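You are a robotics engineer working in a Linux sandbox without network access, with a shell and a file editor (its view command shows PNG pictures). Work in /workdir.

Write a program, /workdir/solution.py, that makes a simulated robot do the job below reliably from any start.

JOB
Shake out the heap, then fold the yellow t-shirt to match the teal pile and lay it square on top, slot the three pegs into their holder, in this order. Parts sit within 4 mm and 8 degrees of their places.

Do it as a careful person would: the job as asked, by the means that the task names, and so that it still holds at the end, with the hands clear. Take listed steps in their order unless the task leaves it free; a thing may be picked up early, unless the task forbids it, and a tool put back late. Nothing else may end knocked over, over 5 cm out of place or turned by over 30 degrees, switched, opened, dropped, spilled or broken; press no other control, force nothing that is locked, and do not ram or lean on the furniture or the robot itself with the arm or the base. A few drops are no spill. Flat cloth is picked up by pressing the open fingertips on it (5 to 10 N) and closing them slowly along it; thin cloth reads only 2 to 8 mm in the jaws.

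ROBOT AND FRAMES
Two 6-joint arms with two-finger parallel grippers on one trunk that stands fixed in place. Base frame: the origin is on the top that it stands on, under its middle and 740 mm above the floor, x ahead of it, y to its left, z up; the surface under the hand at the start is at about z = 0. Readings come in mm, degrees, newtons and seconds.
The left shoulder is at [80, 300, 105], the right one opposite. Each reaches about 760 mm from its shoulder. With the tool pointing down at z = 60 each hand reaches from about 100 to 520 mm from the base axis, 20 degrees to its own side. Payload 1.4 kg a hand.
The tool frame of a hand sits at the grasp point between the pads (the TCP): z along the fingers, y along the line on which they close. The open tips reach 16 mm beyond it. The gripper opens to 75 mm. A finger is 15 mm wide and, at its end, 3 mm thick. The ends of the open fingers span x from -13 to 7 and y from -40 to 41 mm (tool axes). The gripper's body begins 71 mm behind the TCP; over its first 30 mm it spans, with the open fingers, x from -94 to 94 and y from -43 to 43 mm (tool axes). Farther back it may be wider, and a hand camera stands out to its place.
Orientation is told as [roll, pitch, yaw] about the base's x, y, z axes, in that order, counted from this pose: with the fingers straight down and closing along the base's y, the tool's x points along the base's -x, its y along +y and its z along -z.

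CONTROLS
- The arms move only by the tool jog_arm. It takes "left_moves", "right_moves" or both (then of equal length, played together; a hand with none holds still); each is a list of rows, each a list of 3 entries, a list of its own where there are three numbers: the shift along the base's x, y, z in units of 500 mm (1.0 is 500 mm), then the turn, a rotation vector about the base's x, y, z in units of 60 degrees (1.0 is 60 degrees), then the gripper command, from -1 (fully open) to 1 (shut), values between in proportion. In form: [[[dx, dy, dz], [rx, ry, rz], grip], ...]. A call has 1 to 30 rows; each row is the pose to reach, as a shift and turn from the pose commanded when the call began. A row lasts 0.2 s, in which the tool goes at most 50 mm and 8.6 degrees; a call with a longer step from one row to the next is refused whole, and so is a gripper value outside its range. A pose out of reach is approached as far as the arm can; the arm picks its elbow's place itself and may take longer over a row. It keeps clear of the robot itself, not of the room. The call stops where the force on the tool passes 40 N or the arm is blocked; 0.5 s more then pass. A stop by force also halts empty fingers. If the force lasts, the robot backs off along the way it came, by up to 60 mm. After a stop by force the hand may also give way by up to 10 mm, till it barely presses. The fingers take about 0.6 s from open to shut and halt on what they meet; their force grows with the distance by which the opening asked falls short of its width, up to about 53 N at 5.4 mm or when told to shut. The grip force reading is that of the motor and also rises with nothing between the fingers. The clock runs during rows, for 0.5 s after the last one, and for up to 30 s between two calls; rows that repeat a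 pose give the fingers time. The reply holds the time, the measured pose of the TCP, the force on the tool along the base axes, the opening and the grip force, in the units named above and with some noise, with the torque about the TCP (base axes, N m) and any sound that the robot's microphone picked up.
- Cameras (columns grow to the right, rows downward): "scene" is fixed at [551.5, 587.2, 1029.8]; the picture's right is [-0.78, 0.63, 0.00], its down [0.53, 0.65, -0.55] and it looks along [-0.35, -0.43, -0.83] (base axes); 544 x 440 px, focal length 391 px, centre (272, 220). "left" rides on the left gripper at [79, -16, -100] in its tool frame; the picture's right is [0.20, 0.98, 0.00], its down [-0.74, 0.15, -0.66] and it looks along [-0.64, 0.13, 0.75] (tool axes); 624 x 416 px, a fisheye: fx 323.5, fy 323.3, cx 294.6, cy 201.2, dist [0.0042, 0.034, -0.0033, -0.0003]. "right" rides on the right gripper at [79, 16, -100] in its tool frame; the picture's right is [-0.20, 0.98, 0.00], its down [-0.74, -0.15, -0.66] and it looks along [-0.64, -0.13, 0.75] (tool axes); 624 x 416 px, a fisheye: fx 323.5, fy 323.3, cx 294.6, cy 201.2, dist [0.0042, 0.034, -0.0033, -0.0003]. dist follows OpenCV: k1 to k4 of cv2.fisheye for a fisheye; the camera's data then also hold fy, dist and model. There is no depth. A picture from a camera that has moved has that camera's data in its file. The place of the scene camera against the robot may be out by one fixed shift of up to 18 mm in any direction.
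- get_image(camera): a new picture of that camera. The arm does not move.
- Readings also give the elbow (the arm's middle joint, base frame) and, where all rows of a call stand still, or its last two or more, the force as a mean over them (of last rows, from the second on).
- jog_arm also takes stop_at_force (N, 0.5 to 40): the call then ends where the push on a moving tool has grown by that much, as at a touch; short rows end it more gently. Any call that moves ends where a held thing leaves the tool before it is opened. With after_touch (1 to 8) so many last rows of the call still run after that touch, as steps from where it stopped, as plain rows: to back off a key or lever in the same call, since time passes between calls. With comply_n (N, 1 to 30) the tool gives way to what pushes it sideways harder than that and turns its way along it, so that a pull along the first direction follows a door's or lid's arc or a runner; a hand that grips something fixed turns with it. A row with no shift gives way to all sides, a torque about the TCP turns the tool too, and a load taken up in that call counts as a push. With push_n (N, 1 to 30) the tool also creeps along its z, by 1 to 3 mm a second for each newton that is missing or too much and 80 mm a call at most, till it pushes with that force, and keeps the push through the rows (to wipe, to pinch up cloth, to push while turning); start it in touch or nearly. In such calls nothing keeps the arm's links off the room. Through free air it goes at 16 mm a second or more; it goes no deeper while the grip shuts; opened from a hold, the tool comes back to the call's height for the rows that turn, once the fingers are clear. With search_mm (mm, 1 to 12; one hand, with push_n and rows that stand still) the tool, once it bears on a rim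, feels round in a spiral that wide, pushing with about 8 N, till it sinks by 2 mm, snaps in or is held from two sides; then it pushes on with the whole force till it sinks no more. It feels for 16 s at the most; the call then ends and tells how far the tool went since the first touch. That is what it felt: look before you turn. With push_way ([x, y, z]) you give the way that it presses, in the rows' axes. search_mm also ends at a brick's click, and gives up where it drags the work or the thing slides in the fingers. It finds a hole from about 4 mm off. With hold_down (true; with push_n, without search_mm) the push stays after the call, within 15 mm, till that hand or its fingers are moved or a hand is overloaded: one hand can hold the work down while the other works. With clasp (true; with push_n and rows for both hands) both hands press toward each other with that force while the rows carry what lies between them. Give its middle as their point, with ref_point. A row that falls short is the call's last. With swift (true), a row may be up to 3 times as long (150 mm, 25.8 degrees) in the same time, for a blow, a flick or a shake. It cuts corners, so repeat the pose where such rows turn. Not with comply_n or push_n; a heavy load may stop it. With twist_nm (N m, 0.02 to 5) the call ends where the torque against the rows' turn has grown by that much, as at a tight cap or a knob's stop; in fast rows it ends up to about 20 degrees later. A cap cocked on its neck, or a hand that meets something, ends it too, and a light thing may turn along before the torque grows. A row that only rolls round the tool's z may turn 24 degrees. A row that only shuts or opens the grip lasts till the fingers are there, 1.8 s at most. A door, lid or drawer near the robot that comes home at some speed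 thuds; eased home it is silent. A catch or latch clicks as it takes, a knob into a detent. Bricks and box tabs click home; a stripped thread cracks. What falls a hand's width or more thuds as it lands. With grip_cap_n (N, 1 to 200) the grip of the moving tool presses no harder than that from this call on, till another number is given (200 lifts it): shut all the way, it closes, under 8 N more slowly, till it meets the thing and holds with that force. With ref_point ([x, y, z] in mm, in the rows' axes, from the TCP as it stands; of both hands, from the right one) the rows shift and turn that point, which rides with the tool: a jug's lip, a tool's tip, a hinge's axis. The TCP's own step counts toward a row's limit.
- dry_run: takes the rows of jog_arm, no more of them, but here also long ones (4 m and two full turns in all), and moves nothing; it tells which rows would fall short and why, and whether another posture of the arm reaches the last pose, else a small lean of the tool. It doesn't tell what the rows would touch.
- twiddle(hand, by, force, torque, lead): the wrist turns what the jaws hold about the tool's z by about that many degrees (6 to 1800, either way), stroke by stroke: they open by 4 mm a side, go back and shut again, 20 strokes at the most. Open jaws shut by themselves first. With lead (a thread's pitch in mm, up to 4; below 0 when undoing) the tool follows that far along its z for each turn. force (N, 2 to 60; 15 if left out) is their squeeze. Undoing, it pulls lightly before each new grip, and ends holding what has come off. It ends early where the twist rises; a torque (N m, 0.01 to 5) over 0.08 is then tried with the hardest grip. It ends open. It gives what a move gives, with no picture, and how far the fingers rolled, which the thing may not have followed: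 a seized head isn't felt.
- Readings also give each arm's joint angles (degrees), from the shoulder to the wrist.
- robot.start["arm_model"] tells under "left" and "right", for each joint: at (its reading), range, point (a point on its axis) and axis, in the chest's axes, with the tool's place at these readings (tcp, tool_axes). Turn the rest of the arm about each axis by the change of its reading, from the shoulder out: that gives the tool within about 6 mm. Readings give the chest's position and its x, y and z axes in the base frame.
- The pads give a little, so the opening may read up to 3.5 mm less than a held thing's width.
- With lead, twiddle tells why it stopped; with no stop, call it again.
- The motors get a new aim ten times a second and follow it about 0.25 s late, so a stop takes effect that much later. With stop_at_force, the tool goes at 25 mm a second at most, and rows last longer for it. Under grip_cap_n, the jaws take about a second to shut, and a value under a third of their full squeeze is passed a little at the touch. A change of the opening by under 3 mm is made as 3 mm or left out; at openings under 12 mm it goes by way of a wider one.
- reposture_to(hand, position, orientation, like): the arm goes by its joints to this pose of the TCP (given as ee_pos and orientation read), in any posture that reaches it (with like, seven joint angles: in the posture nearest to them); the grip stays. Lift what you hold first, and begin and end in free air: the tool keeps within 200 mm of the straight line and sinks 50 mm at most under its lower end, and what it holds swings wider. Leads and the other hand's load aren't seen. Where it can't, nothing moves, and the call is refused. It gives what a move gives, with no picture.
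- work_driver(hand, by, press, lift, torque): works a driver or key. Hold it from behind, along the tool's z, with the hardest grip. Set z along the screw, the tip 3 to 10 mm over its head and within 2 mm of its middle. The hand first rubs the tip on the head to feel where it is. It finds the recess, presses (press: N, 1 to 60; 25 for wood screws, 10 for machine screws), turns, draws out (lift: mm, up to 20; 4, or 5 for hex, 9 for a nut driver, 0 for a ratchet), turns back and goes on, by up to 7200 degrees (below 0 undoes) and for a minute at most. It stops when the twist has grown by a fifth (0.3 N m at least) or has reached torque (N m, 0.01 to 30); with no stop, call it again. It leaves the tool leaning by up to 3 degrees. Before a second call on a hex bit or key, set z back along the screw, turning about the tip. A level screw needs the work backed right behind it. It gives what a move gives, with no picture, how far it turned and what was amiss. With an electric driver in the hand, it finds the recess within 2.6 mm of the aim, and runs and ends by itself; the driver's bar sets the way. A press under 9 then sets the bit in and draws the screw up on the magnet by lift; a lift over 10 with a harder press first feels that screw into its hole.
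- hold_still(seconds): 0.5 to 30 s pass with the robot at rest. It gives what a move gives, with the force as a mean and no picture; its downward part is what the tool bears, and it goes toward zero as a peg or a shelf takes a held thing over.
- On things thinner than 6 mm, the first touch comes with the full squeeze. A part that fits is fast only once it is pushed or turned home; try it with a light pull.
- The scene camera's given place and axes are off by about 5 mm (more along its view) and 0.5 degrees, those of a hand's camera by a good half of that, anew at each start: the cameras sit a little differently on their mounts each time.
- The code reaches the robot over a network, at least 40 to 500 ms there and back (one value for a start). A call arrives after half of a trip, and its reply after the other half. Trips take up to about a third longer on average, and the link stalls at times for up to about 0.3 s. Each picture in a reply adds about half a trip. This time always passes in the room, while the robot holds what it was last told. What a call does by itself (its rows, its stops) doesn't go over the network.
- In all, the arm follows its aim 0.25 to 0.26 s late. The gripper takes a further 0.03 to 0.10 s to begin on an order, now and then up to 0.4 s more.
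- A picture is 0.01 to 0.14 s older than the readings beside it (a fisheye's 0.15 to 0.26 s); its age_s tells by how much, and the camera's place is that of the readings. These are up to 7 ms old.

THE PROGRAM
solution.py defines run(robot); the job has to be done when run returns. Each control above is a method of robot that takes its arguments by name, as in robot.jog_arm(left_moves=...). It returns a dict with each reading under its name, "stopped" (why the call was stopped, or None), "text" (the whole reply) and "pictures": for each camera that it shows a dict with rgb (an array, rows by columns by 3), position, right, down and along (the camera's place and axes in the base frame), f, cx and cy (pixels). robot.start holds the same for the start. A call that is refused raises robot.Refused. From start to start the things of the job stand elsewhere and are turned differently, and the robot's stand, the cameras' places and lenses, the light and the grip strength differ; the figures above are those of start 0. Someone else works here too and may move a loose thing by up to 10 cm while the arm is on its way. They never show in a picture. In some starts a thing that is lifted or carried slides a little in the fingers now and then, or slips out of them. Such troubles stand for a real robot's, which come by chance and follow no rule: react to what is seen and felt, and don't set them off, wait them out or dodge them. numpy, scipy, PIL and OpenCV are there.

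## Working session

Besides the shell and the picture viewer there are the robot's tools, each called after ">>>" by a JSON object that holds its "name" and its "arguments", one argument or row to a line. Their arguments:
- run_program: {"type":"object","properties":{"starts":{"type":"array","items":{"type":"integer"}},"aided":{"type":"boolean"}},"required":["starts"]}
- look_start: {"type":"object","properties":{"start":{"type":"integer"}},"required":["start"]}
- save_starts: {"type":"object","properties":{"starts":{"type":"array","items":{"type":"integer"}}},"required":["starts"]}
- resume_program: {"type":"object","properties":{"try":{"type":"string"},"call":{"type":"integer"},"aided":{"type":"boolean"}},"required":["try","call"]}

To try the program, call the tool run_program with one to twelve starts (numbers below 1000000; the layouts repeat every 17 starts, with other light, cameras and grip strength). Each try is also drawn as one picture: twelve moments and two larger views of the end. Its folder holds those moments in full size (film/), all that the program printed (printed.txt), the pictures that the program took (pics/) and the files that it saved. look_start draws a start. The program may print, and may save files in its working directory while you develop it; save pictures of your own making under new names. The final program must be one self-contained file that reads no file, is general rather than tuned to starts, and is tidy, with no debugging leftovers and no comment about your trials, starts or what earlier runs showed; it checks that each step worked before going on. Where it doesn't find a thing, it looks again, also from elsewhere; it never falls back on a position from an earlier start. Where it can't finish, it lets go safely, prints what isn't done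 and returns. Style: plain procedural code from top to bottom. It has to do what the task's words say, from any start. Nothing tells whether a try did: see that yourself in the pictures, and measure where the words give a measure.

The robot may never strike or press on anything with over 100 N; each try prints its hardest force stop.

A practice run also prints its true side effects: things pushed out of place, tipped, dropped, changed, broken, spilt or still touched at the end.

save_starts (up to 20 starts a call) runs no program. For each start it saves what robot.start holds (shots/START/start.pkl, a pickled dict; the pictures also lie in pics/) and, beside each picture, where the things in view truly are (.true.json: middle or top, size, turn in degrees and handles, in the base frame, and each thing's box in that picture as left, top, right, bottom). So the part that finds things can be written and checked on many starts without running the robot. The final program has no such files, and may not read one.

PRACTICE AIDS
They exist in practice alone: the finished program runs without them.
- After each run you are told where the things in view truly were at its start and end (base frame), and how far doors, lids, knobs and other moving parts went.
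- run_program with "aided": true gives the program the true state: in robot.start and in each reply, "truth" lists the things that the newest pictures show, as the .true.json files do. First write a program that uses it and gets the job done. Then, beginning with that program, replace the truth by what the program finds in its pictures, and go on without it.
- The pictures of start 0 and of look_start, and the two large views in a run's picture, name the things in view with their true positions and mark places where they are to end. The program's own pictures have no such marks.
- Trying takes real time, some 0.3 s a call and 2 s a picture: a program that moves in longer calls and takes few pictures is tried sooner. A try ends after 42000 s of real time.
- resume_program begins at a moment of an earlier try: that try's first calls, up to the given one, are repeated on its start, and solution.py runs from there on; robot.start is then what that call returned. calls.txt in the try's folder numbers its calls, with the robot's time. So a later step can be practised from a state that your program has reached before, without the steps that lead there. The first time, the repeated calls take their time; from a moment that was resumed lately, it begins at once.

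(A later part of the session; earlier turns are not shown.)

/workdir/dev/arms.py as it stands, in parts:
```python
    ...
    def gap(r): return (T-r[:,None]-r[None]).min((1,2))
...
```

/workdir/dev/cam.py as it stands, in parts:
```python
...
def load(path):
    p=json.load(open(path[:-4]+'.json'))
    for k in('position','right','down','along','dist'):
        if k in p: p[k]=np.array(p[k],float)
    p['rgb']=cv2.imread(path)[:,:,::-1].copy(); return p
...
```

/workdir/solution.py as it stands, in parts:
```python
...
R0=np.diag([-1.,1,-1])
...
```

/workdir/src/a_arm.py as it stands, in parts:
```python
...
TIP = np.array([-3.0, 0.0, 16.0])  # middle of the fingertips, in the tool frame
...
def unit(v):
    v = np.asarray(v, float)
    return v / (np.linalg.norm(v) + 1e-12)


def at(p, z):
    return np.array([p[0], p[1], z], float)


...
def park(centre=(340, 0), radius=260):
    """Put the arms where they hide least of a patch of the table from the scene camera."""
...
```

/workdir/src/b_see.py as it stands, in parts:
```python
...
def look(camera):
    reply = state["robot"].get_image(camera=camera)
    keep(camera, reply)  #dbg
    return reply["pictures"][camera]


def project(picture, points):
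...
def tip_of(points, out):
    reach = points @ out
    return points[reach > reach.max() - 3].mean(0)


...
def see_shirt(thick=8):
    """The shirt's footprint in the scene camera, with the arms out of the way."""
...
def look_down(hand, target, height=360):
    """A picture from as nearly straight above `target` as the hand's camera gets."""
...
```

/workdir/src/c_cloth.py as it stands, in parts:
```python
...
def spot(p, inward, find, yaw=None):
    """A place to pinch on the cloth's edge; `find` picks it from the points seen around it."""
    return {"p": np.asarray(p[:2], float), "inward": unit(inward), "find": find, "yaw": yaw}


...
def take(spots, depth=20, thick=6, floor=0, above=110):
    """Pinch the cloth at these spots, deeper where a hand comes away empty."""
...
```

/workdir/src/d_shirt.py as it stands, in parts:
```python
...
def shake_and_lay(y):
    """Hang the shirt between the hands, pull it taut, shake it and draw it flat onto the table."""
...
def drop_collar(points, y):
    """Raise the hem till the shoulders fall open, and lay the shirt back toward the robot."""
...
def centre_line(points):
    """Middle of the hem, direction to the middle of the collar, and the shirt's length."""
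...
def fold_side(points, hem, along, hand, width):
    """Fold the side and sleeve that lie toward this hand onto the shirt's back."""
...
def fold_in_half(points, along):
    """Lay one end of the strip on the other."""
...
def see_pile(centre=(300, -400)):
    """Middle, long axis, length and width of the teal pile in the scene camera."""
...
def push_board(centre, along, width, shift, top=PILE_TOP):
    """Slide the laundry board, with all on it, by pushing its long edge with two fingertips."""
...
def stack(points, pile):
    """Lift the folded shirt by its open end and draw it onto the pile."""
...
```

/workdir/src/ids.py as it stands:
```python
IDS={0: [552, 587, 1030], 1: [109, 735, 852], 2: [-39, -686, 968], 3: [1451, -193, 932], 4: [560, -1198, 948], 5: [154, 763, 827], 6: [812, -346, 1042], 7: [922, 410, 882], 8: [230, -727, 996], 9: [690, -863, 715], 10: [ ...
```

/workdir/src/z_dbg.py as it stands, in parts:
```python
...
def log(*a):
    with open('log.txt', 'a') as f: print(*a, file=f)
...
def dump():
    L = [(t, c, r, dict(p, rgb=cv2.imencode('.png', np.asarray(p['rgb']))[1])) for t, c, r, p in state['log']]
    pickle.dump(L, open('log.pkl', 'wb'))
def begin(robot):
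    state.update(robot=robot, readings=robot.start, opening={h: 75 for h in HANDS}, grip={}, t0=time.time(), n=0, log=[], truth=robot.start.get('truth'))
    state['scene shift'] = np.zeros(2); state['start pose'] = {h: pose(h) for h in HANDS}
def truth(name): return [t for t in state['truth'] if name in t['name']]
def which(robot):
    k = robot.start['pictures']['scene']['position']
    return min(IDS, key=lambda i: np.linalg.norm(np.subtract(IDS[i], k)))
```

```bash
cd /workdir/src && cat > job11.py <<'E'
def survey(hand, p, z=0, height=360):
    look_down(hand, at(p, z), height)
def job():
    C = np.array(truth('yellow')[0]['corners'])[:, :2]
    a, b = max(((p, q) for p in C for q in C if p[1] > q[1]), key=lambda x: np.linalg.norm(x[0] - x[1]))
    see_shirt(); home = see_pile()
    survey('left', (a + b) / 2)
    u = unit(a - b)
    take({'left': spot(a, -u, lambda n: tip_of(n, u)), 'right': spot(b, u, lambda n: tip_of(n, -u))}, depth=V['hdepth'], thick=6, above=160)
    shake_and_lay(V['y'])
    survey('left', np.array([470., V['y']]), height=250)
    drop_collar(see_shirt(), V['y'])
    survey('left', np.array([490., V['y']]), height=250)
    points = see_shirt(); hem, along, length = centre_line(points)
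    for hand in V['order']:
        fold_side(points, hem, along, hand, 189)
        points = see_shirt(12)
    survey('right', hem + along * 300, height=300); park()
    fold_in_half(points, along)
    points = see_shirt(20)
    survey('left', points.mean(0), 15, 300); park((300, -400), 200)
    centre, axis, length, width = see_pile()
    goal = np.array([min(centre[0] + 8, 300), points[:, 1].min() - 135])
    push_board(centre, axis, width, goal - centre)
    points = see_shirt(20); pile = see_pile(goal)
    stack(points, pile)
    survey('left', pile[0], 60, 280); see_shirt()
    push_board(pile[0], pile[1], pile[3], home[0] - pile[0], 90)
    survey('right', home[0], 60, 280); park((300, -450), 200); look('scene')
def run(robot):
    begin(robot); V.update(VAR[which(robot)]); log(V)
    try: job()
    except Setback as e: log('STOPPED', e); print('STOPPED', e); look('scene')
    finally: dump()
DEF = dict(hdepth=22, y=15, top=365, far=505, order=('left', 'right'), sleeve=.1, depth=18, in_top=8, in_hem=2, rise=1., half='H', short=0, hrise=.7, back=28, cdepth=26, inset=12, drag=15)
RL = ('right', 'left')
VAR = {i: dict(DEF, **v) for i, v in {
 1: dict(),
 4: dict(top=345, order=RL, half='C', hrise=.5),
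 8: dict(top=385, sleeve=-.3, hrise=.9, hdepth=26),
 13: dict(half='C', hrise=.8, rise=.8, depth=14),
 15: dict(top=345, far=480, rise=.8, order=RL, drag=30),
 16: dict(top=385, half='C', sleeve=-.3, hrise=.35, hdepth=26),
 18: dict(far=530, depth=14, cdepth=32, in_top=14),
 21: dict(far=480, half='C', hrise=1., cdepth=32, in_top=14, order=RL),
 25: dict(top=330, rise=.65, hrise=.5, back=35, hdepth=18),
 30: dict(top=400, half='C', hrise=.6, sleeve=-.6, drag=30),
 32: dict(sleeve=-.6, order=RL, cdepth=20, in_hem=6),
 33: dict(top=355, half='C', hrise=.6, cdepth=20, rise=.65, hdepth=18),
}.items()}
E
cat > build.sh <<'E'
cd /workdir/src; cat a_arm.py b_see.py c_cloth.py d_shirt.py $(ls e_*.py 2>/dev/null) z_dbg.py ids.py $1 > ../solution.py
E
cat > fake.py <<'E'
import pickle, json, numpy as np, sys, os, cv2, time
from scipy.spatial.transform import Rotation as Rot
sys.path.insert(0,'/workdir/dev'); import cam
class Refused(Exception): pass
def sym(pts,x0,y0): return np.array([(x0+s,y0+t) for t,s in pts]+[(x0+s,y0-t) for t,s in pts[::-1]],float)
FLAT=[(160,0),(160,262),(205,258),(242,338),(135,395),(55,428),(0,410)]
def rect(c,yaw,l,w):
    u=np.array([np.cos(np.radians(yaw)),np.sin(np.radians(yaw))]); v=np.array([-u[1],u[0]])
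    return np.array([np.array(c[:2])+u*a*l/2+v*b*w/2 for a,b in((1,1),(1,-1),(-1,-1),(-1,1))])
class Fake:
    Refused=Refused
    def __init__(s,i,ns):
        s.ns=ns; s.start=pickle.load(open(f'/workdir/shots/{i}/start.pkl','rb'))
        s.T=s.start['truth']=json.load(open(f'/workdir/shots/{i}/pics/000_scene.true.json'))['things']
        s.r=dict(s.start); s.r['text']=''; s.bad=[]; s.stage=0; s.shut=False; s.gap=[]
        t=[t for t in s.T if 'teal' in t['name']][0]; s.pile=np.array(t['centre'][:2]); s.yaw=t['yaw']
        s.mount={}
        for h in('left','right'):
            p,R=s.pose(h); c=s.start['pictures'][h]; s.mount[h]={k:R.T@(np.array(c[k])-(p if k=='position' else 0)) for k in('position','right','down','along')}
        s.rays={}
    def pose(s,h): return np.array(s.r[h+'_ee_pos']),Rot.from_euler('xyz',s.r[h+'_orientation'],degrees=True).as_matrix()@np.diag([-1.,1,-1])
    def shirt(s):
        V=s.ns['V']; y=V.get('y',15); k=s.stage
        if k==0: return np.array([t for t in s.T if 'yellow' in t['name']][0]['corners'])[:,:2],0
        if k==1: return sym([(158,0),(158,250),(200,240),(245,315)],240,y),0
        P=sym(FLAT,142,y)
        if k>=3: sg=1 if V.get('order',['left'])[0]=='left' else -1; P[:,1]=y+sg*np.minimum(sg*(P[:,1]-y),92)
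        if k>=4: P[:,1]=np.clip(P[:,1],y-92,y+92)
        if k>=5: P[:,0]=np.maximum(P[:,0],350) if V.get('half','H')=='H' else np.minimum(P[:,0],350)
        if k>=6: return rect(s.pile,s.yaw,185,225),52
        return P,0
    def jog_arm(s,swift=False,**kw):
        r=dict(s.r); n=0; TIP=s.ns['TIP']; tr={}
        for h in('left','right'):
            v=kw.get(h+'_moves'); p0,R0=s.pose(h); tr[h]=[(p0+R0@TIP,R0)]*30
            if not v: continue
            assert 1<=len(v)<=30 and n in(0,len(v)); n=len(v); pl,Rl=p0,R0
            for j,(d,w,g) in enumerate(v):
                p=p0+np.array(d)*500; R=Rot.from_rotvec(np.array(w)*60,degrees=True).as_matrix()@R0
                k=3 if swift else 1
                assert np.linalg.norm(p-pl)<=50*k and np.degrees(Rot.from_matrix(R@Rl.T).magnitude())<=8.6*k,(h,p,pl,np.degrees(Rot.from_matrix(R@Rl.T).magnitude()))
                if not s.ns['reachable'](h,p+R@TIP,R,0): s.bad.append((r['time_s'],h,p.round().tolist()))
                if h=='right' and abs(g+.6)<.01 and p[2]<25:
                    d=(p[:2]-s.pile)[1]
                    if abs(d)<116: s.pile=s.pile+[0,d-np.sign(d)*116]
                pl,Rl=p,R; tr[h][j]=(p+R@TIP,R)
            r[h+'_ee_pos']=p.round(2).tolist(); r[h+'_orientation']=Rot.from_matrix(R@np.diag([-1.,1,-1])).as_euler('xyz',degrees=True).round(2).tolist()
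            r[h+'_grip_width']=max(3,(1-g)*37.5)
        try:
            L=s.ns['LINK_RADII']; g=min((np.linalg.norm(s.ns['links']('left',*a)[:,None]-s.ns['links']('right',*b),axis=-1)-L[:,None]-L).min() for a,b in list(zip(tr['left'],tr['right']))[:n])
            if g<45: s.gap.append((r['time_s'],round(g)))
        except Exception: pass
        shut=min(r['left_grip_width'],r['right_grip_width'])<4
        if s.shut and not shut: s.stage+=1
        s.shut=shut
        r['time_s']=round(r['time_s']+n*.2+.7,1); s.r=r
        return r
    def get_image(s,camera):
        c={k:(np.array(v) if isinstance(v,list) else v) for k,v in s.start['pictures'][camera].items()}
        if camera!='scene':
            p,R=s.pose(camera)
            for k,v in s.mount[camera].items(): c[k]=R@v+(p if k=='position' else 0)
        im=np.zeros_like(c['rgb']); im[:]=(150,105,70); P,z=s.shirt()
        def draw(P,z,col):
            Q=np.concatenate([np.linspace(a,b,30) for a,b in zip(P,np.roll(P,-1,0))])
            cv2.fillPoly(im,[np.clip(cam.project(c,np.c_[Q,np.full(len(Q),z)]),-2e3,2e3).astype(np.int32)],col)
        if z==0:
            for k in(0,6,12,20)[:max(2,s.stage-1)]: draw(P,k,(235,190,60))
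        for k in(8,20,30,40,50): draw(rect(s.pile,s.yaw,189,229),k,(70,160,165))
        if z: draw(P,z+10,(235,190,60))
        c['rgb']=im; s.r=dict(s.r,time_s=round(s.r['time_s']+.4,1))
        return {'pictures':{camera:c},'truth':s.T}
    def hold_still(s,seconds): return s.r
if __name__=='__main__':
    import warnings; warnings.simplefilter('ignore')
    os.makedirs('/tmp/fk',exist_ok=True); os.chdir('/tmp/fk'); os.system('rm -f *.jpg')
    for i in sys.argv[1:]:
        ns={}; exec(compile(open('/workdir/solution.py').read(),'/workdir/solution.py','exec'),ns); t=time.time()
        open('log.txt','w'); f=Fake(int(i),ns); ns['run'](f); print('END',i,f.r['time_s'],'cpu %.0f'%(time.time()-t),'bad',list({b[0]:b for b in f.bad}.values())[:5],'gap',f.gap,flush=True); os.system('grep -E "UNREACH|NO |STOP" log.txt|head -3')
E
sh build.sh job11.py; python3 fake.py 1 4; grep -vE "^    |TRUTH" /tmp/fk/log.txt | cut -c1-110 | awk '{printf "%s | ", $0} NR%3==0{print ""}' | sed 's/wall [0-9]* *//g'
```

```text
END 1 192.1 cpu 3 bad [] gap [(64.2, 40), (67.9, 40), (70.0, 40), (154.7, 41), (160.7, 13), (164.4, 13)]
END 4 183.1 cpu 3 bad [] gap [(61.6, 41), (65.1, 43), (79.1, 41), (82.8, 40), (84.9, 40), (107.9, 43), (146.9, -2), (152.7, 7), (156.2, 7)]
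{'hdepth': 22, 'y': 15, 'top': 345, 'far': 505, 'order': ('right', 'left'), 'sleeve': 0.1, 'depth': 18, 'in_to | #1 see_shirt.park.fly t 1.9 [''] |   pile [ 277. -474.] 5.1 236.0 208.0 | 
#4 survey.look_down.fly t 4.6 [''] | #5 survey.look_down.go t 5.5 [''] |   gap 133.0 cost [1, 9] | 
#7 take.pinch.fly t 8.6 [''] |   refine left [319. 286.] [-1.2 -3.9] |   refine right [421.  75.] [-0.6  2. ] | 
#10 take.pinch.go t 10.7 [''] | #13 take.pinch t 13.2 [''] | #14 shake_and_lay.carry.go t 16.1 [''] | 
#15 shake_and_lay.carry.go t 17.0 [''] | span 245.2706041272138 tension -0.10000255769853543 excess 0.0005172863168070307 | #16 shake_and_lay.carry.go t 17.9 [''] | 
span 305.26821603664456 tension -0.1000008293483229 excess 0.001711331601427446 | #17 shake_and_lay.carry.go t 18.8 [''] | span 365.2674140480504 tension -0.10000164271064187 excess 0.002112325898508516 | 
#18 shake_and_lay.carry.go t 19.7 [''] | span 425.27115474991206 tension -0.09999969758742958 excess 0.002112325898508516 | #19 shake_and_lay.carry.go t 20.6 [''] | 
span 485.27530641917946 tension -0.10000372912443672 excess 0.002112325898508516 | #20 shake_and_lay.carry.go t 21.5 [''] | span 497.99560412374746 tension -0.10000091494315963 excess 0.004310264024780963 | 
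#21 shake_and_lay.carry.go t 22.4 [''] | #22 shake_and_lay t 23.9 [''] | #23 shake_and_lay.carry.go t 25.8 [''] | 
#24 shake_and_lay.carry.go t 28.7 [''] | #27 shake_and_lay.let_go t 30.4 [''] | #28 shake_and_lay.let_go.go t 31.7 [''] | 
#31 survey.look_down.fly t 34.6 [''] | #32 survey.look_down.go t 35.5 [''] | #34 see_shirt.park.fly t 38.2 [''] | 
  body [238.  16.] -0.0 width 328.0 fill 0.98 length 322.0 span 498.0 |   gap 214.0 cost [2, 2] | #36 drop_collar.take.pinch t 40.5 [''] | 
  refine left [254. 176.] [ 3. -3.] |   refine right [ 254. -144.] [3. 1.] | #39 drop_collar.take.pinch t 42.6 [''] | 
#42 drop_collar.take.pinch t 45.1 [''] | #43 drop_collar.carry.go t 48.4 [''] | #45 drop_collar.carry.go t 51.7 [''] | 
#48 drop_collar.let_go t 53.4 [''] | #49 drop_collar.let_go.go t 54.7 [''] | #52 survey.look_down.fly t 57.6 [''] | 
#53 survey.look_down.go t 58.5 [''] | #55 see_shirt.park.fly t 61.2 [''] |   body [140.  16.] -0.0 width 332.0 fill 0.99 length 434.0 span 490.0 | 
  collar [570.  15.] |   gap 57.0 cost [39, 18] | #57 fold_side.take.pinch t 64.3 [''] | 
  refine right [ 477. -227.] [-0.9  1.7] |   refine left [ 154. -146.] [3.9 0. ] | #60 fold_side.take.pinch t 66.4 [''] | 
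#63 fold_side.take.pinch t 68.9 [''] |   gap 67.0 cost [0, 28] | #64 fold_side.fold_over.carry t 72.2 [''] | 
#67 fold_side.let_go t 73.9 [''] | #68 fold_side.let_go.go t 75.2 [''] | #71 see_shirt.park.fly t 78.7 [''] | 
  gap 40.0 cost [20, 36] | #73 fold_side.take.pinch t 82.0 [''] |   refine left [476. 255.] [ 0.2 -0.6] | 
  refine right [156. 172.] [1.1 3. ] | #76 fold_side.take.pinch t 84.1 [''] | #79 fold_side.take.pinch t 86.6 [''] | 
  gap 60.0 cost [24, 4] | #80 fold_side.fold_over.carry t 89.9 [''] | #83 fold_side.let_go t 91.6 [''] | 
#84 fold_side.let_go.go t 92.9 [''] | #87 see_shirt.park.fly t 96.4 [''] | #89 survey.look_down.fly t 99.1 [''] | 
#90 survey.look_down.go t 100.0 [''] | #92 park.fly t 102.7 [''] |   gap 86.0 cost [9, 9] | 
#93 fold_in_half.take.pinch t 105.0 [''] |   refine left [541. 106.] [-0.9 -1. ] |   refine right [541. -74.] [-1. -2.] | 
#96 fold_in_half.take.pinch t 107.1 [''] | #99 fold_in_half.take.pinch t 109.6 [''] |   gap 63.0 cost [0, 10] | 
#100 fold_in_half.fold_over.carry t 113.1 [''] | #103 fold_in_half.let_go t 114.8 [''] | #104 fold_in_half.let_go.go t 116.1 [''] | 
#107 see_shirt.park.fly t 119.0 [''] | #109 survey.look_down.fly t 121.5 [''] | #110 survey.look_down.go t 122.4 [''] | 
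#112 park.fly t 124.9 [''] |   pile [ 277. -474.] 5.1 236.0 208.0 | #114 push_board.fly t 126.8 [''] | 
  board edge 13.302686254337996 | #116 push_board.go t 128.7 [''] | #118 push_board t 130.0 [''] | 
#119 push_board.go t 133.1 [''] | #121 push_board.go t 134.8 [''] | #122 see_shirt.park.fly t 136.3 [''] | 
  pile [ 277. -226.] 5.0 235.0 215.0 | #125 stack.fly t 139.8 [''] |   pile corner left [ 150. -129.] [-1.3 -5.4] | 
  pile corner right [ 169. -343.] [-3.6 20.9] |   gap 98.0 cost [3, 3] | #128 stack.take.pinch t 142.3 [''] | 
  refine left [166. 114.] [ 3.9 -7. ] |   refine right [165. -66.] [  4.1 -11. ] | #131 stack.take.pinch t 144.4 [''] | 
#134 stack.take.pinch t 146.9 [''] | #135 stack.carry.go t 149.2 [''] | #137 stack.carry.go t 152.3 [''] | 
#139 stack.carry.go t 155.4 [''] | #142 stack.let_go t 157.1 [''] | #143 stack.let_go.go t 158.4 [''] | 
#146 survey.look_down.fly t 160.7 [''] | #147 survey.look_down.go t 161.6 [''] | #149 see_shirt.park.fly t 164.7 [''] | 
#151 push_board.fly t 167.8 [''] |   board edge 0 | #153 push_board.go t 169.9 [''] | 
#155 push_board t 171.2 [''] | #156 push_board.go t 174.3 [''] | #158 push_board.go t 176.0 [''] | 
#159 survey.look_down.fly t 179.7 [''] | #160 survey.look_down.go t 180.6 [''] | #162 park.fly t 182.7 [''] | 
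```

```bash
cd /workdir; ls; ls runs; wc -l src/*.py; cat src/a_arm.py
```

```text
dev
pics
runs
shots
solution.py
src
start0
002_start3
003_start11
003_start3
003_start4
003_start6
003_start9
004_start1
004_start13
004_start15
004_start16
004_start2
004_start3
004_start4
004_start5
004_start6
004_start7
004_start8
004_start9
005_start1
005_start13
005_start15
005_start2
005_start3
005_start4
005_start6
005_start9
006_start1
006_start13
006_start15
006_start16
006_start2
006_start3
006_start4
006_start5
006_start6
006_start7
006_start8
006_start9
007_start1
008_start2
009_start1
009_start2
010_start1
010_start2
  259 src/a_arm.py
  139 src/b_see.py
  148 src/c_cloth.py
  165 src/d_shirt.py
   79 src/fake.py
    1 src/ids.py
   50 src/job11.py
   34 src/z_dbg.py
  875 total
import cv2
import numpy as np
from scipy.spatial.transform import Rotation as Rot

HANDS = ("left", "right")
SIDE = {"left": 1, "right": -1}
OTHER = {"left": "right", "right": "left"}
BASE = {"left": np.array([60.0, 300.0]), "right": np.array([60.0, -300.0])}
TOOL_DOWN = np.diag([-1.0, 1.0, -1.0])
TIP = np.array([-3.0, 0.0, 16.0])  # middle of the fingertips, in the tool frame
UP = np.array([0.0, 0.0, 1.0])
AHEAD = np.array([1.0, 0.0])
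LINK_RADII = np.repeat([65.0, 20, 69, 40, 10, 15, 20], 4)

state = {}  # the robot, its newest readings and the openings asked of the jaws


class Setback(Exception):
    """A step did not work out."""


# ---------------------------------------------------------------- geometry

def unit(v):
    v = np.asarray(v, float)
    return v / (np.linalg.norm(v) + 1e-12)


def at(p, z):
    return np.array([p[0], p[1], z], float)


def left_of(d):
    return np.array([-d[1], d[0]])


def angle(d):
    return np.degrees(np.arctan2(d[1], d[0]))


def heading(degrees):
    return np.array([np.cos(np.radians(degrees)), np.sin(np.radians(degrees))])


def spin(degrees):
    c, s = heading(degrees)
    return np.array([[c, -s, 0], [s, c, 0], [0, 0, 1]])


def tilt(lean):
    """Turn that leans the fingertips along `lean`, by its length in degrees."""
    return cv2.Rodrigues(np.radians([lean[1], -lean[0], 0.0]))[0]


def tool(yaw, lean=(0, 0)):
    return tilt(lean) @ spin(yaw) @ TOOL_DOWN


def yaw_of(R):
    return angle(R[:2, 1]) - 90


def turn_between(Ra, Rb):
    return Rot.from_matrix(Rb @ Ra.T).as_rotvec()


def slerp(Ra, Rb, t):
    return cv2.Rodrigues(turn_between(Ra, Rb) * t)[0] @ Ra


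# ---------------------------------------------------------------- arm model
# A pose is (place of the fingertips, tool axes as columns).

def azimuth(hand, p):
    return angle(np.asarray(p[:2]) - BASE[hand])


def joints(hand, p, R):
    """Joint angles for a pose, or None where it is too far away."""
    wrist = p - R @ (TIP + [43.5, 0, 166.5])
    swing = azimuth(hand, wrist)
    out = at(heading(swing), 0)
    z = R[:, 2]
    pitch = np.arctan2(z @ out, z[2]) % (2 * np.pi)
    sideways = np.arcsin(np.clip(z[:2] @ left_of(out), -1, 1))
    r = np.linalg.norm(wrist[:2] - BASE[hand]) - 20 - 73.9 * np.sin(pitch)
    h = wrist[2] - 105 - 73.9 * np.cos(pitch)
    c = (r * r + h * h - 264 ** 2 - 252.2 ** 2) / (2 * 264 * 252.2)
    if abs(c) > 1:
        return None
    bend = np.arccos(c)
    shoulder = np.arctan2(r, h) - np.arctan2(252.2 * np.sin(bend), 264 + 252.2 * c)
    elbow = bend + np.radians(13.77)
    x = out * np.cos(pitch) - UP * np.sin(pitch)
    roll = np.arctan2(-x @ R[:, 1], x @ R[:, 0])
    return np.r_[swing, np.degrees([shoulder, elbow, pitch - shoulder - elbow, sideways, roll])]


def reachable(hand, p, R, margin=3):
    q = joints(hand, p, R)
    return (q is not None and abs(q[0]) < 140 and margin - 88 < q[1] < 118 - margin
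            and 20 + 4 * margin < q[2] < 175 - margin and max(abs(q[3]), abs(q[4])) < 88 - margin
            and abs(q[5]) < 118 - margin)


def lean_to_reach(hand, p, R, margin=3):
    """R, leaned away from the arm's base or toward it as little as reaches p."""
    out = unit(p[:2] - BASE[hand])
    for degrees in sorted(range(-60, 110), key=abs):
        leaned = tilt(out * degrees) @ R
        if reachable(hand, p, leaned, margin):
            return leaned
    log('UNREACHABLE', hand, np.round(p))  #dbg
    return R


def aim(hand, p, yaw, lean=(0, 0)):
    p = np.asarray(p, float)
    return p, lean_to_reach(hand, p, tool(yaw, lean), 4)


def links(hand, p, R):
    """Centres of the balls (LINK_RADII) that stand for an arm."""
    q = np.radians(joints(hand, p, R))
    out = np.array([np.cos(q[0]), np.sin(q[0]), 0])
    fore = q[1] + q[2] - np.radians(13.77)
    shoulder = at(BASE[hand], 105) + 20 * out
    elbow = shoulder + 264 * (out * np.sin(q[1]) + UP * np.cos(q[1]))
    wrist = elbow + 252.2 * (out * np.sin(fore) + UP * np.cos(fore))
    own = np.array([[-43.5, 0, -166], [-43.5, 0, -166], [-43.5, 0, -120], [-3, -20, 10], [-3, 20, 10],
                    [-90, 0, -85], [0, 0, -85], [-43, -40, -85], [-43, 40, -85]])
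    ends = np.vstack([shoulder, elbow, elbow, wrist, wrist, p + (own - TIP) @ R.T])
    return np.linspace(ends[0::2], ends[1::2], 4, axis=1).reshape(-1, 3)


def choose(options):
    """Of each hand's (cost, place, axes), the cheapest axes that keep the arms apart."""
    if not all(options.values()):
        raise Setback("a place on the shirt is out of reach")
    best = {h: sorted(o, key=lambda c: c[0])[:60] for h, o in options.items()}
    if len(best) == 1:
        return {h: o[0][2] for h, o in best.items()}
    a, b = [np.array([links(h, p, R) for _, p, R in best[h]]) for h in HANDS]
    gap = np.linalg.norm(a[:, None, :, None] - b[None, :, None], axis=-1) - LINK_RADII[:, None] - LINK_RADII
    cost = np.add.outer(*[[c[0] for c in best[h]] for h in HANDS]) + 3 * np.maximum(0, 60 - gap.min((2, 3)))
    picked = np.unravel_index(cost.argmin(), cost.shape)
    log('  gap', gap.min((2, 3))[picked].round(), 'cost', [round(best[h][i][0]) for h, i in zip(HANDS, picked)])  #dbg
    return {h: best[h][i][2] for h, i in zip(HANDS, picked)}


# ---------------------------------------------------------------- moving

def reading(hand, name):
    return state["readings"][hand + "_" + name]


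def pose(hand):
    R = Rot.from_euler("xyz", reading(hand, "orientation"), degrees=True).as_matrix() @ TOOL_DOWN
    return np.array(reading(hand, "ee_pos"), float) + R @ TIP, R


def play(rows, **options):
    """Play each hand's rows of (place, axes, opening); tells why they were stopped, if they were."""
    count = len(next(iter(rows.values())))
    for first in range(0, count, 30):
        moves = {}
        for hand, own in rows.items():
            p0, R0 = own[first - 1][:2] if first else pose(hand)
            moves[hand + "_moves"] = [
                [((p - R @ TIP - p0 + R0 @ TIP) / 500).tolist(),
                 (np.degrees(turn_between(R0, R)) / 60).tolist(),
                 float(np.clip(1 - opening / 37.5, -1, 1))]
                for p, R, opening in own[first:first + 30]]
            state["opening"][hand] = own[first:first + 30][-1][2]
        state["readings"] = state["robot"].jog_arm(**moves, **options)
        note(rows)  #dbg
        if state["readings"]["stopped"]:
            return state["readings"]["stopped"]
    return None


def follow(paths, step, turn, opening=None, rest=0, **options):
    """Cut finely sampled paths of equal length into rows of `step` mm or `turn` degrees and play them."""
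    count = len(next(iter(paths.values())))
    cost = np.zeros(count)
    for path in paths.values():
        for i in range(1, count):
            (pa, Ra), (pb, Rb) = path[i - 1], path[i]
            cost[i] = max(cost[i], np.linalg.norm(pb - Rb @ TIP - pa + Ra @ TIP) / step,
                          np.degrees(np.linalg.norm(turn_between(Ra, Rb))) / turn)
    total = np.cumsum(cost + 1e-6)
    marks = np.interp(np.linspace(0, total[-1], int(total[-1]) + 2)[1:], total, np.arange(count))
    rows = {hand: [] for hand in paths}
    for mark in list(marks) + [marks[-1]] * rest:
        i = min(int(mark), count - 2)
        for hand, path in paths.items():
            (pa, Ra), (pb, Rb) = path[i], path[i + 1]
            rows[hand].append((pa + (pb - pa) * (mark - i), slerp(Ra, Rb, mark - i),
                               state["opening"][hand] if opening is None else opening))
    return play(rows, **options)


def go(*stations, step=48, **options):
    """Straight moves through stations, each a dict of the hands' poses."""
    paths = {}
    for hand in stations[0]:
        poses = [pose(hand)] + [station[hand] for station in stations]
        paths[hand] = poses[:1]
        for (pa, Ra), (pb, Rb) in zip(poses, poses[1:]):
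            for t in np.linspace(0, 1, 7)[1:]:
                p = pa + (pb - pa) * t
                paths[hand].append((p, lean_to_reach(hand, p, slerp(Ra, Rb, t), 2)))
    return follow(paths, step, 8.2, **options)


def fly(goals, above=120, opening=None):
    """Quick moves of empty hands, swung about each arm's base at a safe height."""
    paths = {}
    for hand, goal in goals.items():
        ends = pose(hand), goal
        far = np.linalg.norm((goal[0] - ends[0][0])[:2]) > 60
        swing = [azimuth(hand, p) for p, _ in ends]
        radius = [np.linalg.norm(p[:2] - BASE[hand]) for p, _ in ends]
        roll = [0 if q is None else q[5] for q in (joints(hand, *end) for end in ends)]
        leans = [spin(-s) @ R @ spin(-r) for (_, R), s, r in zip(ends, swing, roll)]
        za, zb = ends[0][0][2], goal[0][2]
        heights = [za, max(za, above), max(zb, above), zb] if far else np.interp([0, .15, .85, 1], [0, 1], [za, zb])
        paths[hand] = [ends[0]]
        for t in np.linspace(0, 1, 31)[1:]:
            s = np.clip((t - 0.12) / 0.76, 0, 1) if far else t
            a, r, w = [np.interp(s, [0, 1], v) for v in (swing, radius, roll)]
            p = at(BASE[hand] + r * heading(a), np.interp(t, [0, .15, .85, 1], heights))
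            paths[hand].append((p, lean_to_reach(hand, p, spin(a) @ slerp(*leans, s) @ spin(w), 1.5)))
    return follow(paths, 110, 20, opening, rest=1, swift=True)


def shifted(hands, shift):
    """The hands' poses, moved by one shift."""
    return {h: (pose(h)[0] + shift, pose(h)[1]) for h in hands}


def park(centre=(340, 0), radius=260):
    """Put the arms where they hide least of a patch of the table from the scene camera."""
    eye = np.array(state["robot"].start["pictures"]["scene"]["position"], float)
    spots = np.array([at(centre + r * radius * heading(a), 0) for r in (0.5, 1) for a in range(0, 360, 15)])
    sight = (eye - spots) / np.linalg.norm(eye - spots, axis=1)[:, None]
    goals = {}
    for hand in HANDS:
        options = []
        for swing in (70, 100, 130):
            for r in (240, 400):
                goal = aim(hand, at(BASE[hand] + r * heading(SIDE[hand] * swing), 150), SIDE[hand] * swing)
                miss = np.linalg.norm(np.cross(links(hand, *goal)[:, None] - spots, sight), axis=-1)
                hidden = (miss < np.maximum(LINK_RADII, 45)[:, None] + 25).any(0).sum()
                options.append((hidden + swing / 100 + r / 1000, goal))
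        goals[hand] = min(options, key=lambda o: o[0])[1]
    fly(goals, above=140)
```

```bash
cd /workdir; cat src/b_see.py src/c_cloth.py
```

```text
# ---------------------------------------------------------------- seeing

def look(camera):
    reply = state["robot"].get_image(camera=camera)
    keep(camera, reply)  #dbg
    return reply["pictures"][camera]


def project(picture, points):
    axes = np.array([picture["right"], picture["down"], picture["along"]], float)
    q = (points - np.array(picture["position"], float)) @ axes.T
    if "dist" in picture:
        r = np.hypot(q[..., 0], q[..., 1]) + 1e-9
        theta = np.arctan2(r, q[..., 2])
        scale = theta * np.polyval(list(picture["dist"])[::-1] + [1], theta ** 2) / r
    else:
        scale = 1 / np.maximum(q[..., 2], 1)
    return (picture["cx"] + picture["f"] * q[..., 0] * scale,
            picture["cy"] + picture.get("fy", picture["f"]) * q[..., 1] * scale)


def grid(centre, half, step, along=AHEAD):
    """Places on the table, row by row along `along`; `half` is the half length and half width."""
    s, t = np.meshgrid(*[np.arange(-v, v + step / 2, step) for v in np.broadcast_to(half, 2)], indexing="ij")
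    return np.asarray(centre[:2], float) + s[..., None] * along + t[..., None] * left_of(along)


def top_view(picture, places, z):
    """The picture's colours at these places of a level plane; black where it does not show them."""
    u, v = project(picture, np.dstack([places, np.full(places.shape[:2], float(z))]))
    smooth = cv2.GaussianBlur(np.asarray(picture["rgb"], np.float32), (0, 0), 0.6)
    return cv2.remap(smooth, u.astype(np.float32), v.astype(np.float32), cv2.INTER_LINEAR)


def disc(pixels):
    return cv2.getStructuringElement(cv2.MORPH_ELLIPSE, (int(pixels) | 1, int(pixels) | 1))


def morph(mask, operation, pixels):
    return cv2.morphologyEx(mask.astype(np.uint8), operation, disc(pixels)) > 0


def yellowness(view):
    r, g, b = view[..., 0], view[..., 1], view[..., 2]
    return np.where(r > g - 12, (g - b - 0.7 * (r - g)) / (g + 60), 0)


def yellow(view, step):
    """Yellow cloth, with the narrow highlights on it that the camera shows as white."""
    cloth = yellowness(view) > 0.11
    white = (view[..., :2].min(-1) > 246) & ~cloth
    narrow = white & ~morph(morph(white, cv2.MORPH_OPEN, 24 / step), cv2.MORPH_DILATE, 16 / step)
    return cloth | (narrow & morph(cloth, cv2.MORPH_DILATE, 20 / step))


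def teal(view, step):
    r, g, b = view[..., 0], view[..., 1], view[..., 2]
    return (np.minimum(g, b + 15) - r) / (g + 40) > 0.13


def footprint(picture, colour, centre, half, step, heights):
    """Points of the table under the largest thing of a colour that fills these heights."""
    places = grid(centre, half, step)
    views = [top_view(picture, places, z) for z in heights]
    mask = morph(np.all([colour(v, step) for v in views], 0), cv2.MORPH_OPEN, 5 / step)
    count, labels = cv2.connectedComponents(mask.astype(np.uint8))
    if count < 2:
        return np.zeros((0, 2))
    weight = np.clip(yellowness(views[0]) - 0.15, 0.001, 0.1) if colour is yellow else mask
    largest = (labels == 1 + np.bincount(labels.ravel(), weight.ravel())[1:].argmax()).astype(np.uint8)
    cv2.drawContours(largest, cv2.findContours(largest, cv2.RETR_EXTERNAL, cv2.CHAIN_APPROX_NONE)[0], -1, 1, -1)
    return places[largest > 0]


def nearby(points, p, radius):
    return points[np.linalg.norm(points - p[:2], axis=1) < radius]


def tip_of(points, out):
    reach = points @ out
    return points[reach > reach.max() - 3].mean(0)


def corner_of(points, side, end):
    """Where a thing's side and end meet; `side` and `end` point outward, at right angles."""
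    p = tip_of(points, unit(side + end))
    for _ in range(2):
        back, inward = (p - points) @ end, (p - points) @ side
        along_side = points[(back > 12) & (back < 36)]
        along_end = points[(inward > 6) & (inward < 32)]
        if min(len(along_side), len(along_end)) < 10:
            break
        p = side * np.percentile(along_side @ side, 99) + end * np.percentile(along_end @ end, 1 * 99)
    return p


def box_of(points, toward=AHEAD):
    """Middle, axis (the one nearest to `toward`), length and width of the tightest box."""
    centre, _, degrees = cv2.minAreaRect(points.astype(np.float32))
    axis = max((heading(degrees + k) for k in (0, 90, 180, 270)), key=lambda d: d @ toward)
    return np.array(centre), axis, np.ptp(points @ axis), np.ptp(points @ left_of(axis))


def see_shirt(thick=8):
    """The shirt's footprint in the scene camera, with the arms out of the way."""
    park()
    points = footprint(look("scene"), yellow, (350, 80), (290, 480), 2, (1, thick))
    if len(points) < 2000:
        raise Setback("the yellow shirt is not in sight")
    return points + state["scene shift"]


def look_down(hand, target, height=360):
    """A picture from as nearly straight above `target` as the hand's camera gets."""
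    start = state["robot"].start["pictures"][hand]
    p0, R0 = state["start pose"][hand]
    mount = R0.T @ (np.array(start["position"]) - p0)
    sight = R0.T @ unit(np.array(start["along"]) - 0.25 * np.array(start["down"]))
    out = unit(target[:2] - BASE[hand])
    options = []
    for back in range(0, 400, 40):
        for aside in (0, -60, 60):
            eye = target + at(left_of(out) * aside - out * back, height)
            line = unit(target - eye)
            facing = Rot.align_vectors([line], [sight])[0].as_matrix()
            for degrees in range(0, 360, 10):
                R = cv2.Rodrigues(line * np.radians(degrees))[0] @ facing
                p = eye - R @ mount
                if reachable(hand, p, R, 6):
                    options.append((np.hypot(back, aside) + 0.3 * abs(joints(hand, p, R)[5]), p, R))
        if len(options) > 12:
            break
    if not options:
        raise Setback("no view from above")
    fly({hand: min(options, key=lambda o: o[0])[1:]}, above=170, opening=75)
    go(shifted([hand], 0))
    return look(hand)


# ---------------------------------------------------------------- holding cloth

HOVER = 55  # how far the hand stands back to look at what it is to pinch


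def held(hand):
    return reading(hand, "grip_width") > 0.8


def spot(p, inward, find, yaw=None):
    """A place to pinch on the cloth's edge; `find` picks it from the points seen around it."""
    return {"p": np.asarray(p[:2], float), "inward": unit(inward), "find": find, "yaw": yaw}


def tip_spot(points, out, inward=None):
    return spot(tip_of(points, out), -out if inward is None else inward, lambda near: tip_of(near, out))


def side_spot(points, side, end, back, yaw=None):
    """On a side edge, `back` mm from its corner."""
    def find(near):
        return corner_of(near, side, end) - end * back
    return spot(find(points), -side, find, yaw)


def pinch_options(hand, p, inward, yaw, scoop):
    options = []
    for skew in (0, -15, 15, -30, 30, -50, 50) if yaw is None else (0,):
        across = heading(angle(inward) + skew)
        swing = azimuth(hand, p)
        roll = (angle(across) - swing) % 180 - 90
        for own in (swing + roll, swing + roll - np.copysign(180, roll)) if yaw is None else (yaw,):
            for along in range(-40, 41, 5):
                for over in (0, -5, 5, -10, 10, 16, 24):
                    R = tool(own, left_of(across) * along + across * (scoop + over))
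                    if all(reachable(hand, q, R, 3) for q in (p, p - R[:, 2] * HOVER, p + at(inward, 0) * 18)):
                        options.append((0.5 * abs(along) + (1.5 * over if over > 0 else -3 * over)
                                        + 0.8 * abs(skew) + 0.05 * abs(own - swing), p, R))
        if len(options) > 25:
            break
    return options


def pinch(spots, depth, thick, floor, above):
    """Set one fingertip `depth` mm inside each edge and sweep the edge against it with the other."""
    opening = depth + 14
    scoop = 3 + thick / 3
    axes = choose({h: pinch_options(h, at(s["p"], floor + 3), s["inward"], s["yaw"], scoop) for h, s in spots.items()})
    across = {h: unit(R[:2, 1]) * np.sign(R[:2, 1] @ spots[h]["inward"]) for h, R in axes.items()}
    edge = {h: s["p"] for h, s in spots.items()}

    def over(back):
        return {h: (at(edge[h] + spots[h]["inward"] * depth - across[h] * opening / 2, floor + 4)
                    - R[:, 2] * back, R) for h, R in axes.items()}

    fly(over(HOVER), above, opening)
    for _ in range(2):
        moved = 0
        for h, s in spots.items():
            near = nearby(footprint(look(h), yellow, edge[h], 75, 1, (floor + 1, floor + thick)), edge[h], 62)
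            if len(near) < 150:
                raise Setback("the cloth is not where it was seen")
            found = s["find"](near)
            log('  refine', h, edge[h].round(), (found - edge[h]).round(1))  #dbg
            moved = max(moved, np.linalg.norm(found - edge[h]))
            edge[h] = found
        if moved < 18:
            break
        go(over(HOVER), rest=1)
    go(over(thick + 14), over(0), step=22)
    for h in spots: look(h)  #dbg
    widths = (opening, opening * 0.7, opening * 0.35, 0, 0)
    play({h: [(pose(h)[0] + at(across[h], 0) * (opening - w) / 2, pose(h)[1], w) for w in widths] for h in spots},
         push_n=6)
    for h in spots:
        state["grip"][h] = {"edge": edge[h], "across": across[h], "touch": pose(h)[0][2] - floor}


def take(spots, depth=20, thick=6, floor=0, above=110):
    """Pinch the cloth at these spots, deeper where a hand comes away empty."""
    for attempt in range(3):
        pinch(spots, depth + 10 * attempt, thick, floor, above)
        spots = {h: dict(s, p=state["grip"][h]["edge"]) for h, s in spots.items() if not held(h)}
        if not spots:
            return
        log('MISS', list(spots))  #dbg
        go(shifted(spots, UP * 30), opening=depth + 14)
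    raise Setback("the fingers do not get hold of the cloth")


def carry(*stations, **options):
    """Move with cloth in the hands and check that it is still there."""
    stopped = go(*stations, **options)
    if not all(held(h) for h in stations[0]):
        raise Setback("the cloth slipped from the fingers")
    if stopped:
        raise Setback("the arm was stopped: " + stopped)


def let_go(sweeps, gap=16):
    """Open the hands and brush the pinched edges flat, each along its sweep."""
    for h in sweeps: look(h)  #dbg
    play({h: [(*pose(h), reading(h, "grip_width") + gap)] for h in sweeps})
    go(*[{h: (pose(h)[0] + at(sweep * share, rise), pose(h)[1]) for h, sweep in sweeps.items()}
         for share, rise in ((1, 6), (1.3, 55))], step=30)
    for h in sweeps: look(h)  #dbg


def pair(centre, half, z, yaw=0, lean=0):
    """Both hands side by side, `half` mm to the left and right of a centre."""
    ahead = heading(yaw)
    return {h: aim(h, at(np.asarray(centre) + SIDE[h] * half * left_of(ahead), z), yaw, ahead * lean) for h in HANDS}


def span():
    return np.linalg.norm(pose("left")[0] - pose("right")[0])


def midpoint():
    return (pose("left")[0] + pose("right")[0])[:2] / 2


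def tension():
    across = unit(pose("left")[0] - pose("right")[0])
    return (np.array(reading("right", "wrist_force")) - reading("left", "wrist_force")) @ across / 2


def fold_over(ends, height, rise=1.0, trail=24):
    """Carry the pinched points on half circles to their ends, `height` mm above the table."""
    starts = {h: pose(h) for h in ends}
    options = {}
    for h, q in ends.items():
        way, yaw = unit(q - starts[h][0][:2]), yaw_of(starts[h][1])
        axes = [(0.4 * abs(u) + 0.6 * abs(v - trail), at(q, height), tool(yaw, left_of(way) * u - way * v))
                for u in range(-36, 37, 6) for v in range(-30, 49, 6)]
        options[h] = [o for o in axes if reachable(h, *o[1:], 4)]
    final = choose(options)
    stations = []
    for t in np.linspace(0, 1, 9)[1:]:
        stations.append({})
        for h, q in ends.items():
            p0, R0 = starts[h]
            p = p0 + (at(q, height) - p0) * (1 - np.cos(np.pi * t)) / 2
            p[2] += (np.linalg.norm(q - p0[:2]) / 2 * rise + 6) * np.sin(np.pi * t)
            stations[-1][h] = p, lean_to_reach(h, p, slerp(R0, final[h], t))
    carry(*stations, step=35)
```

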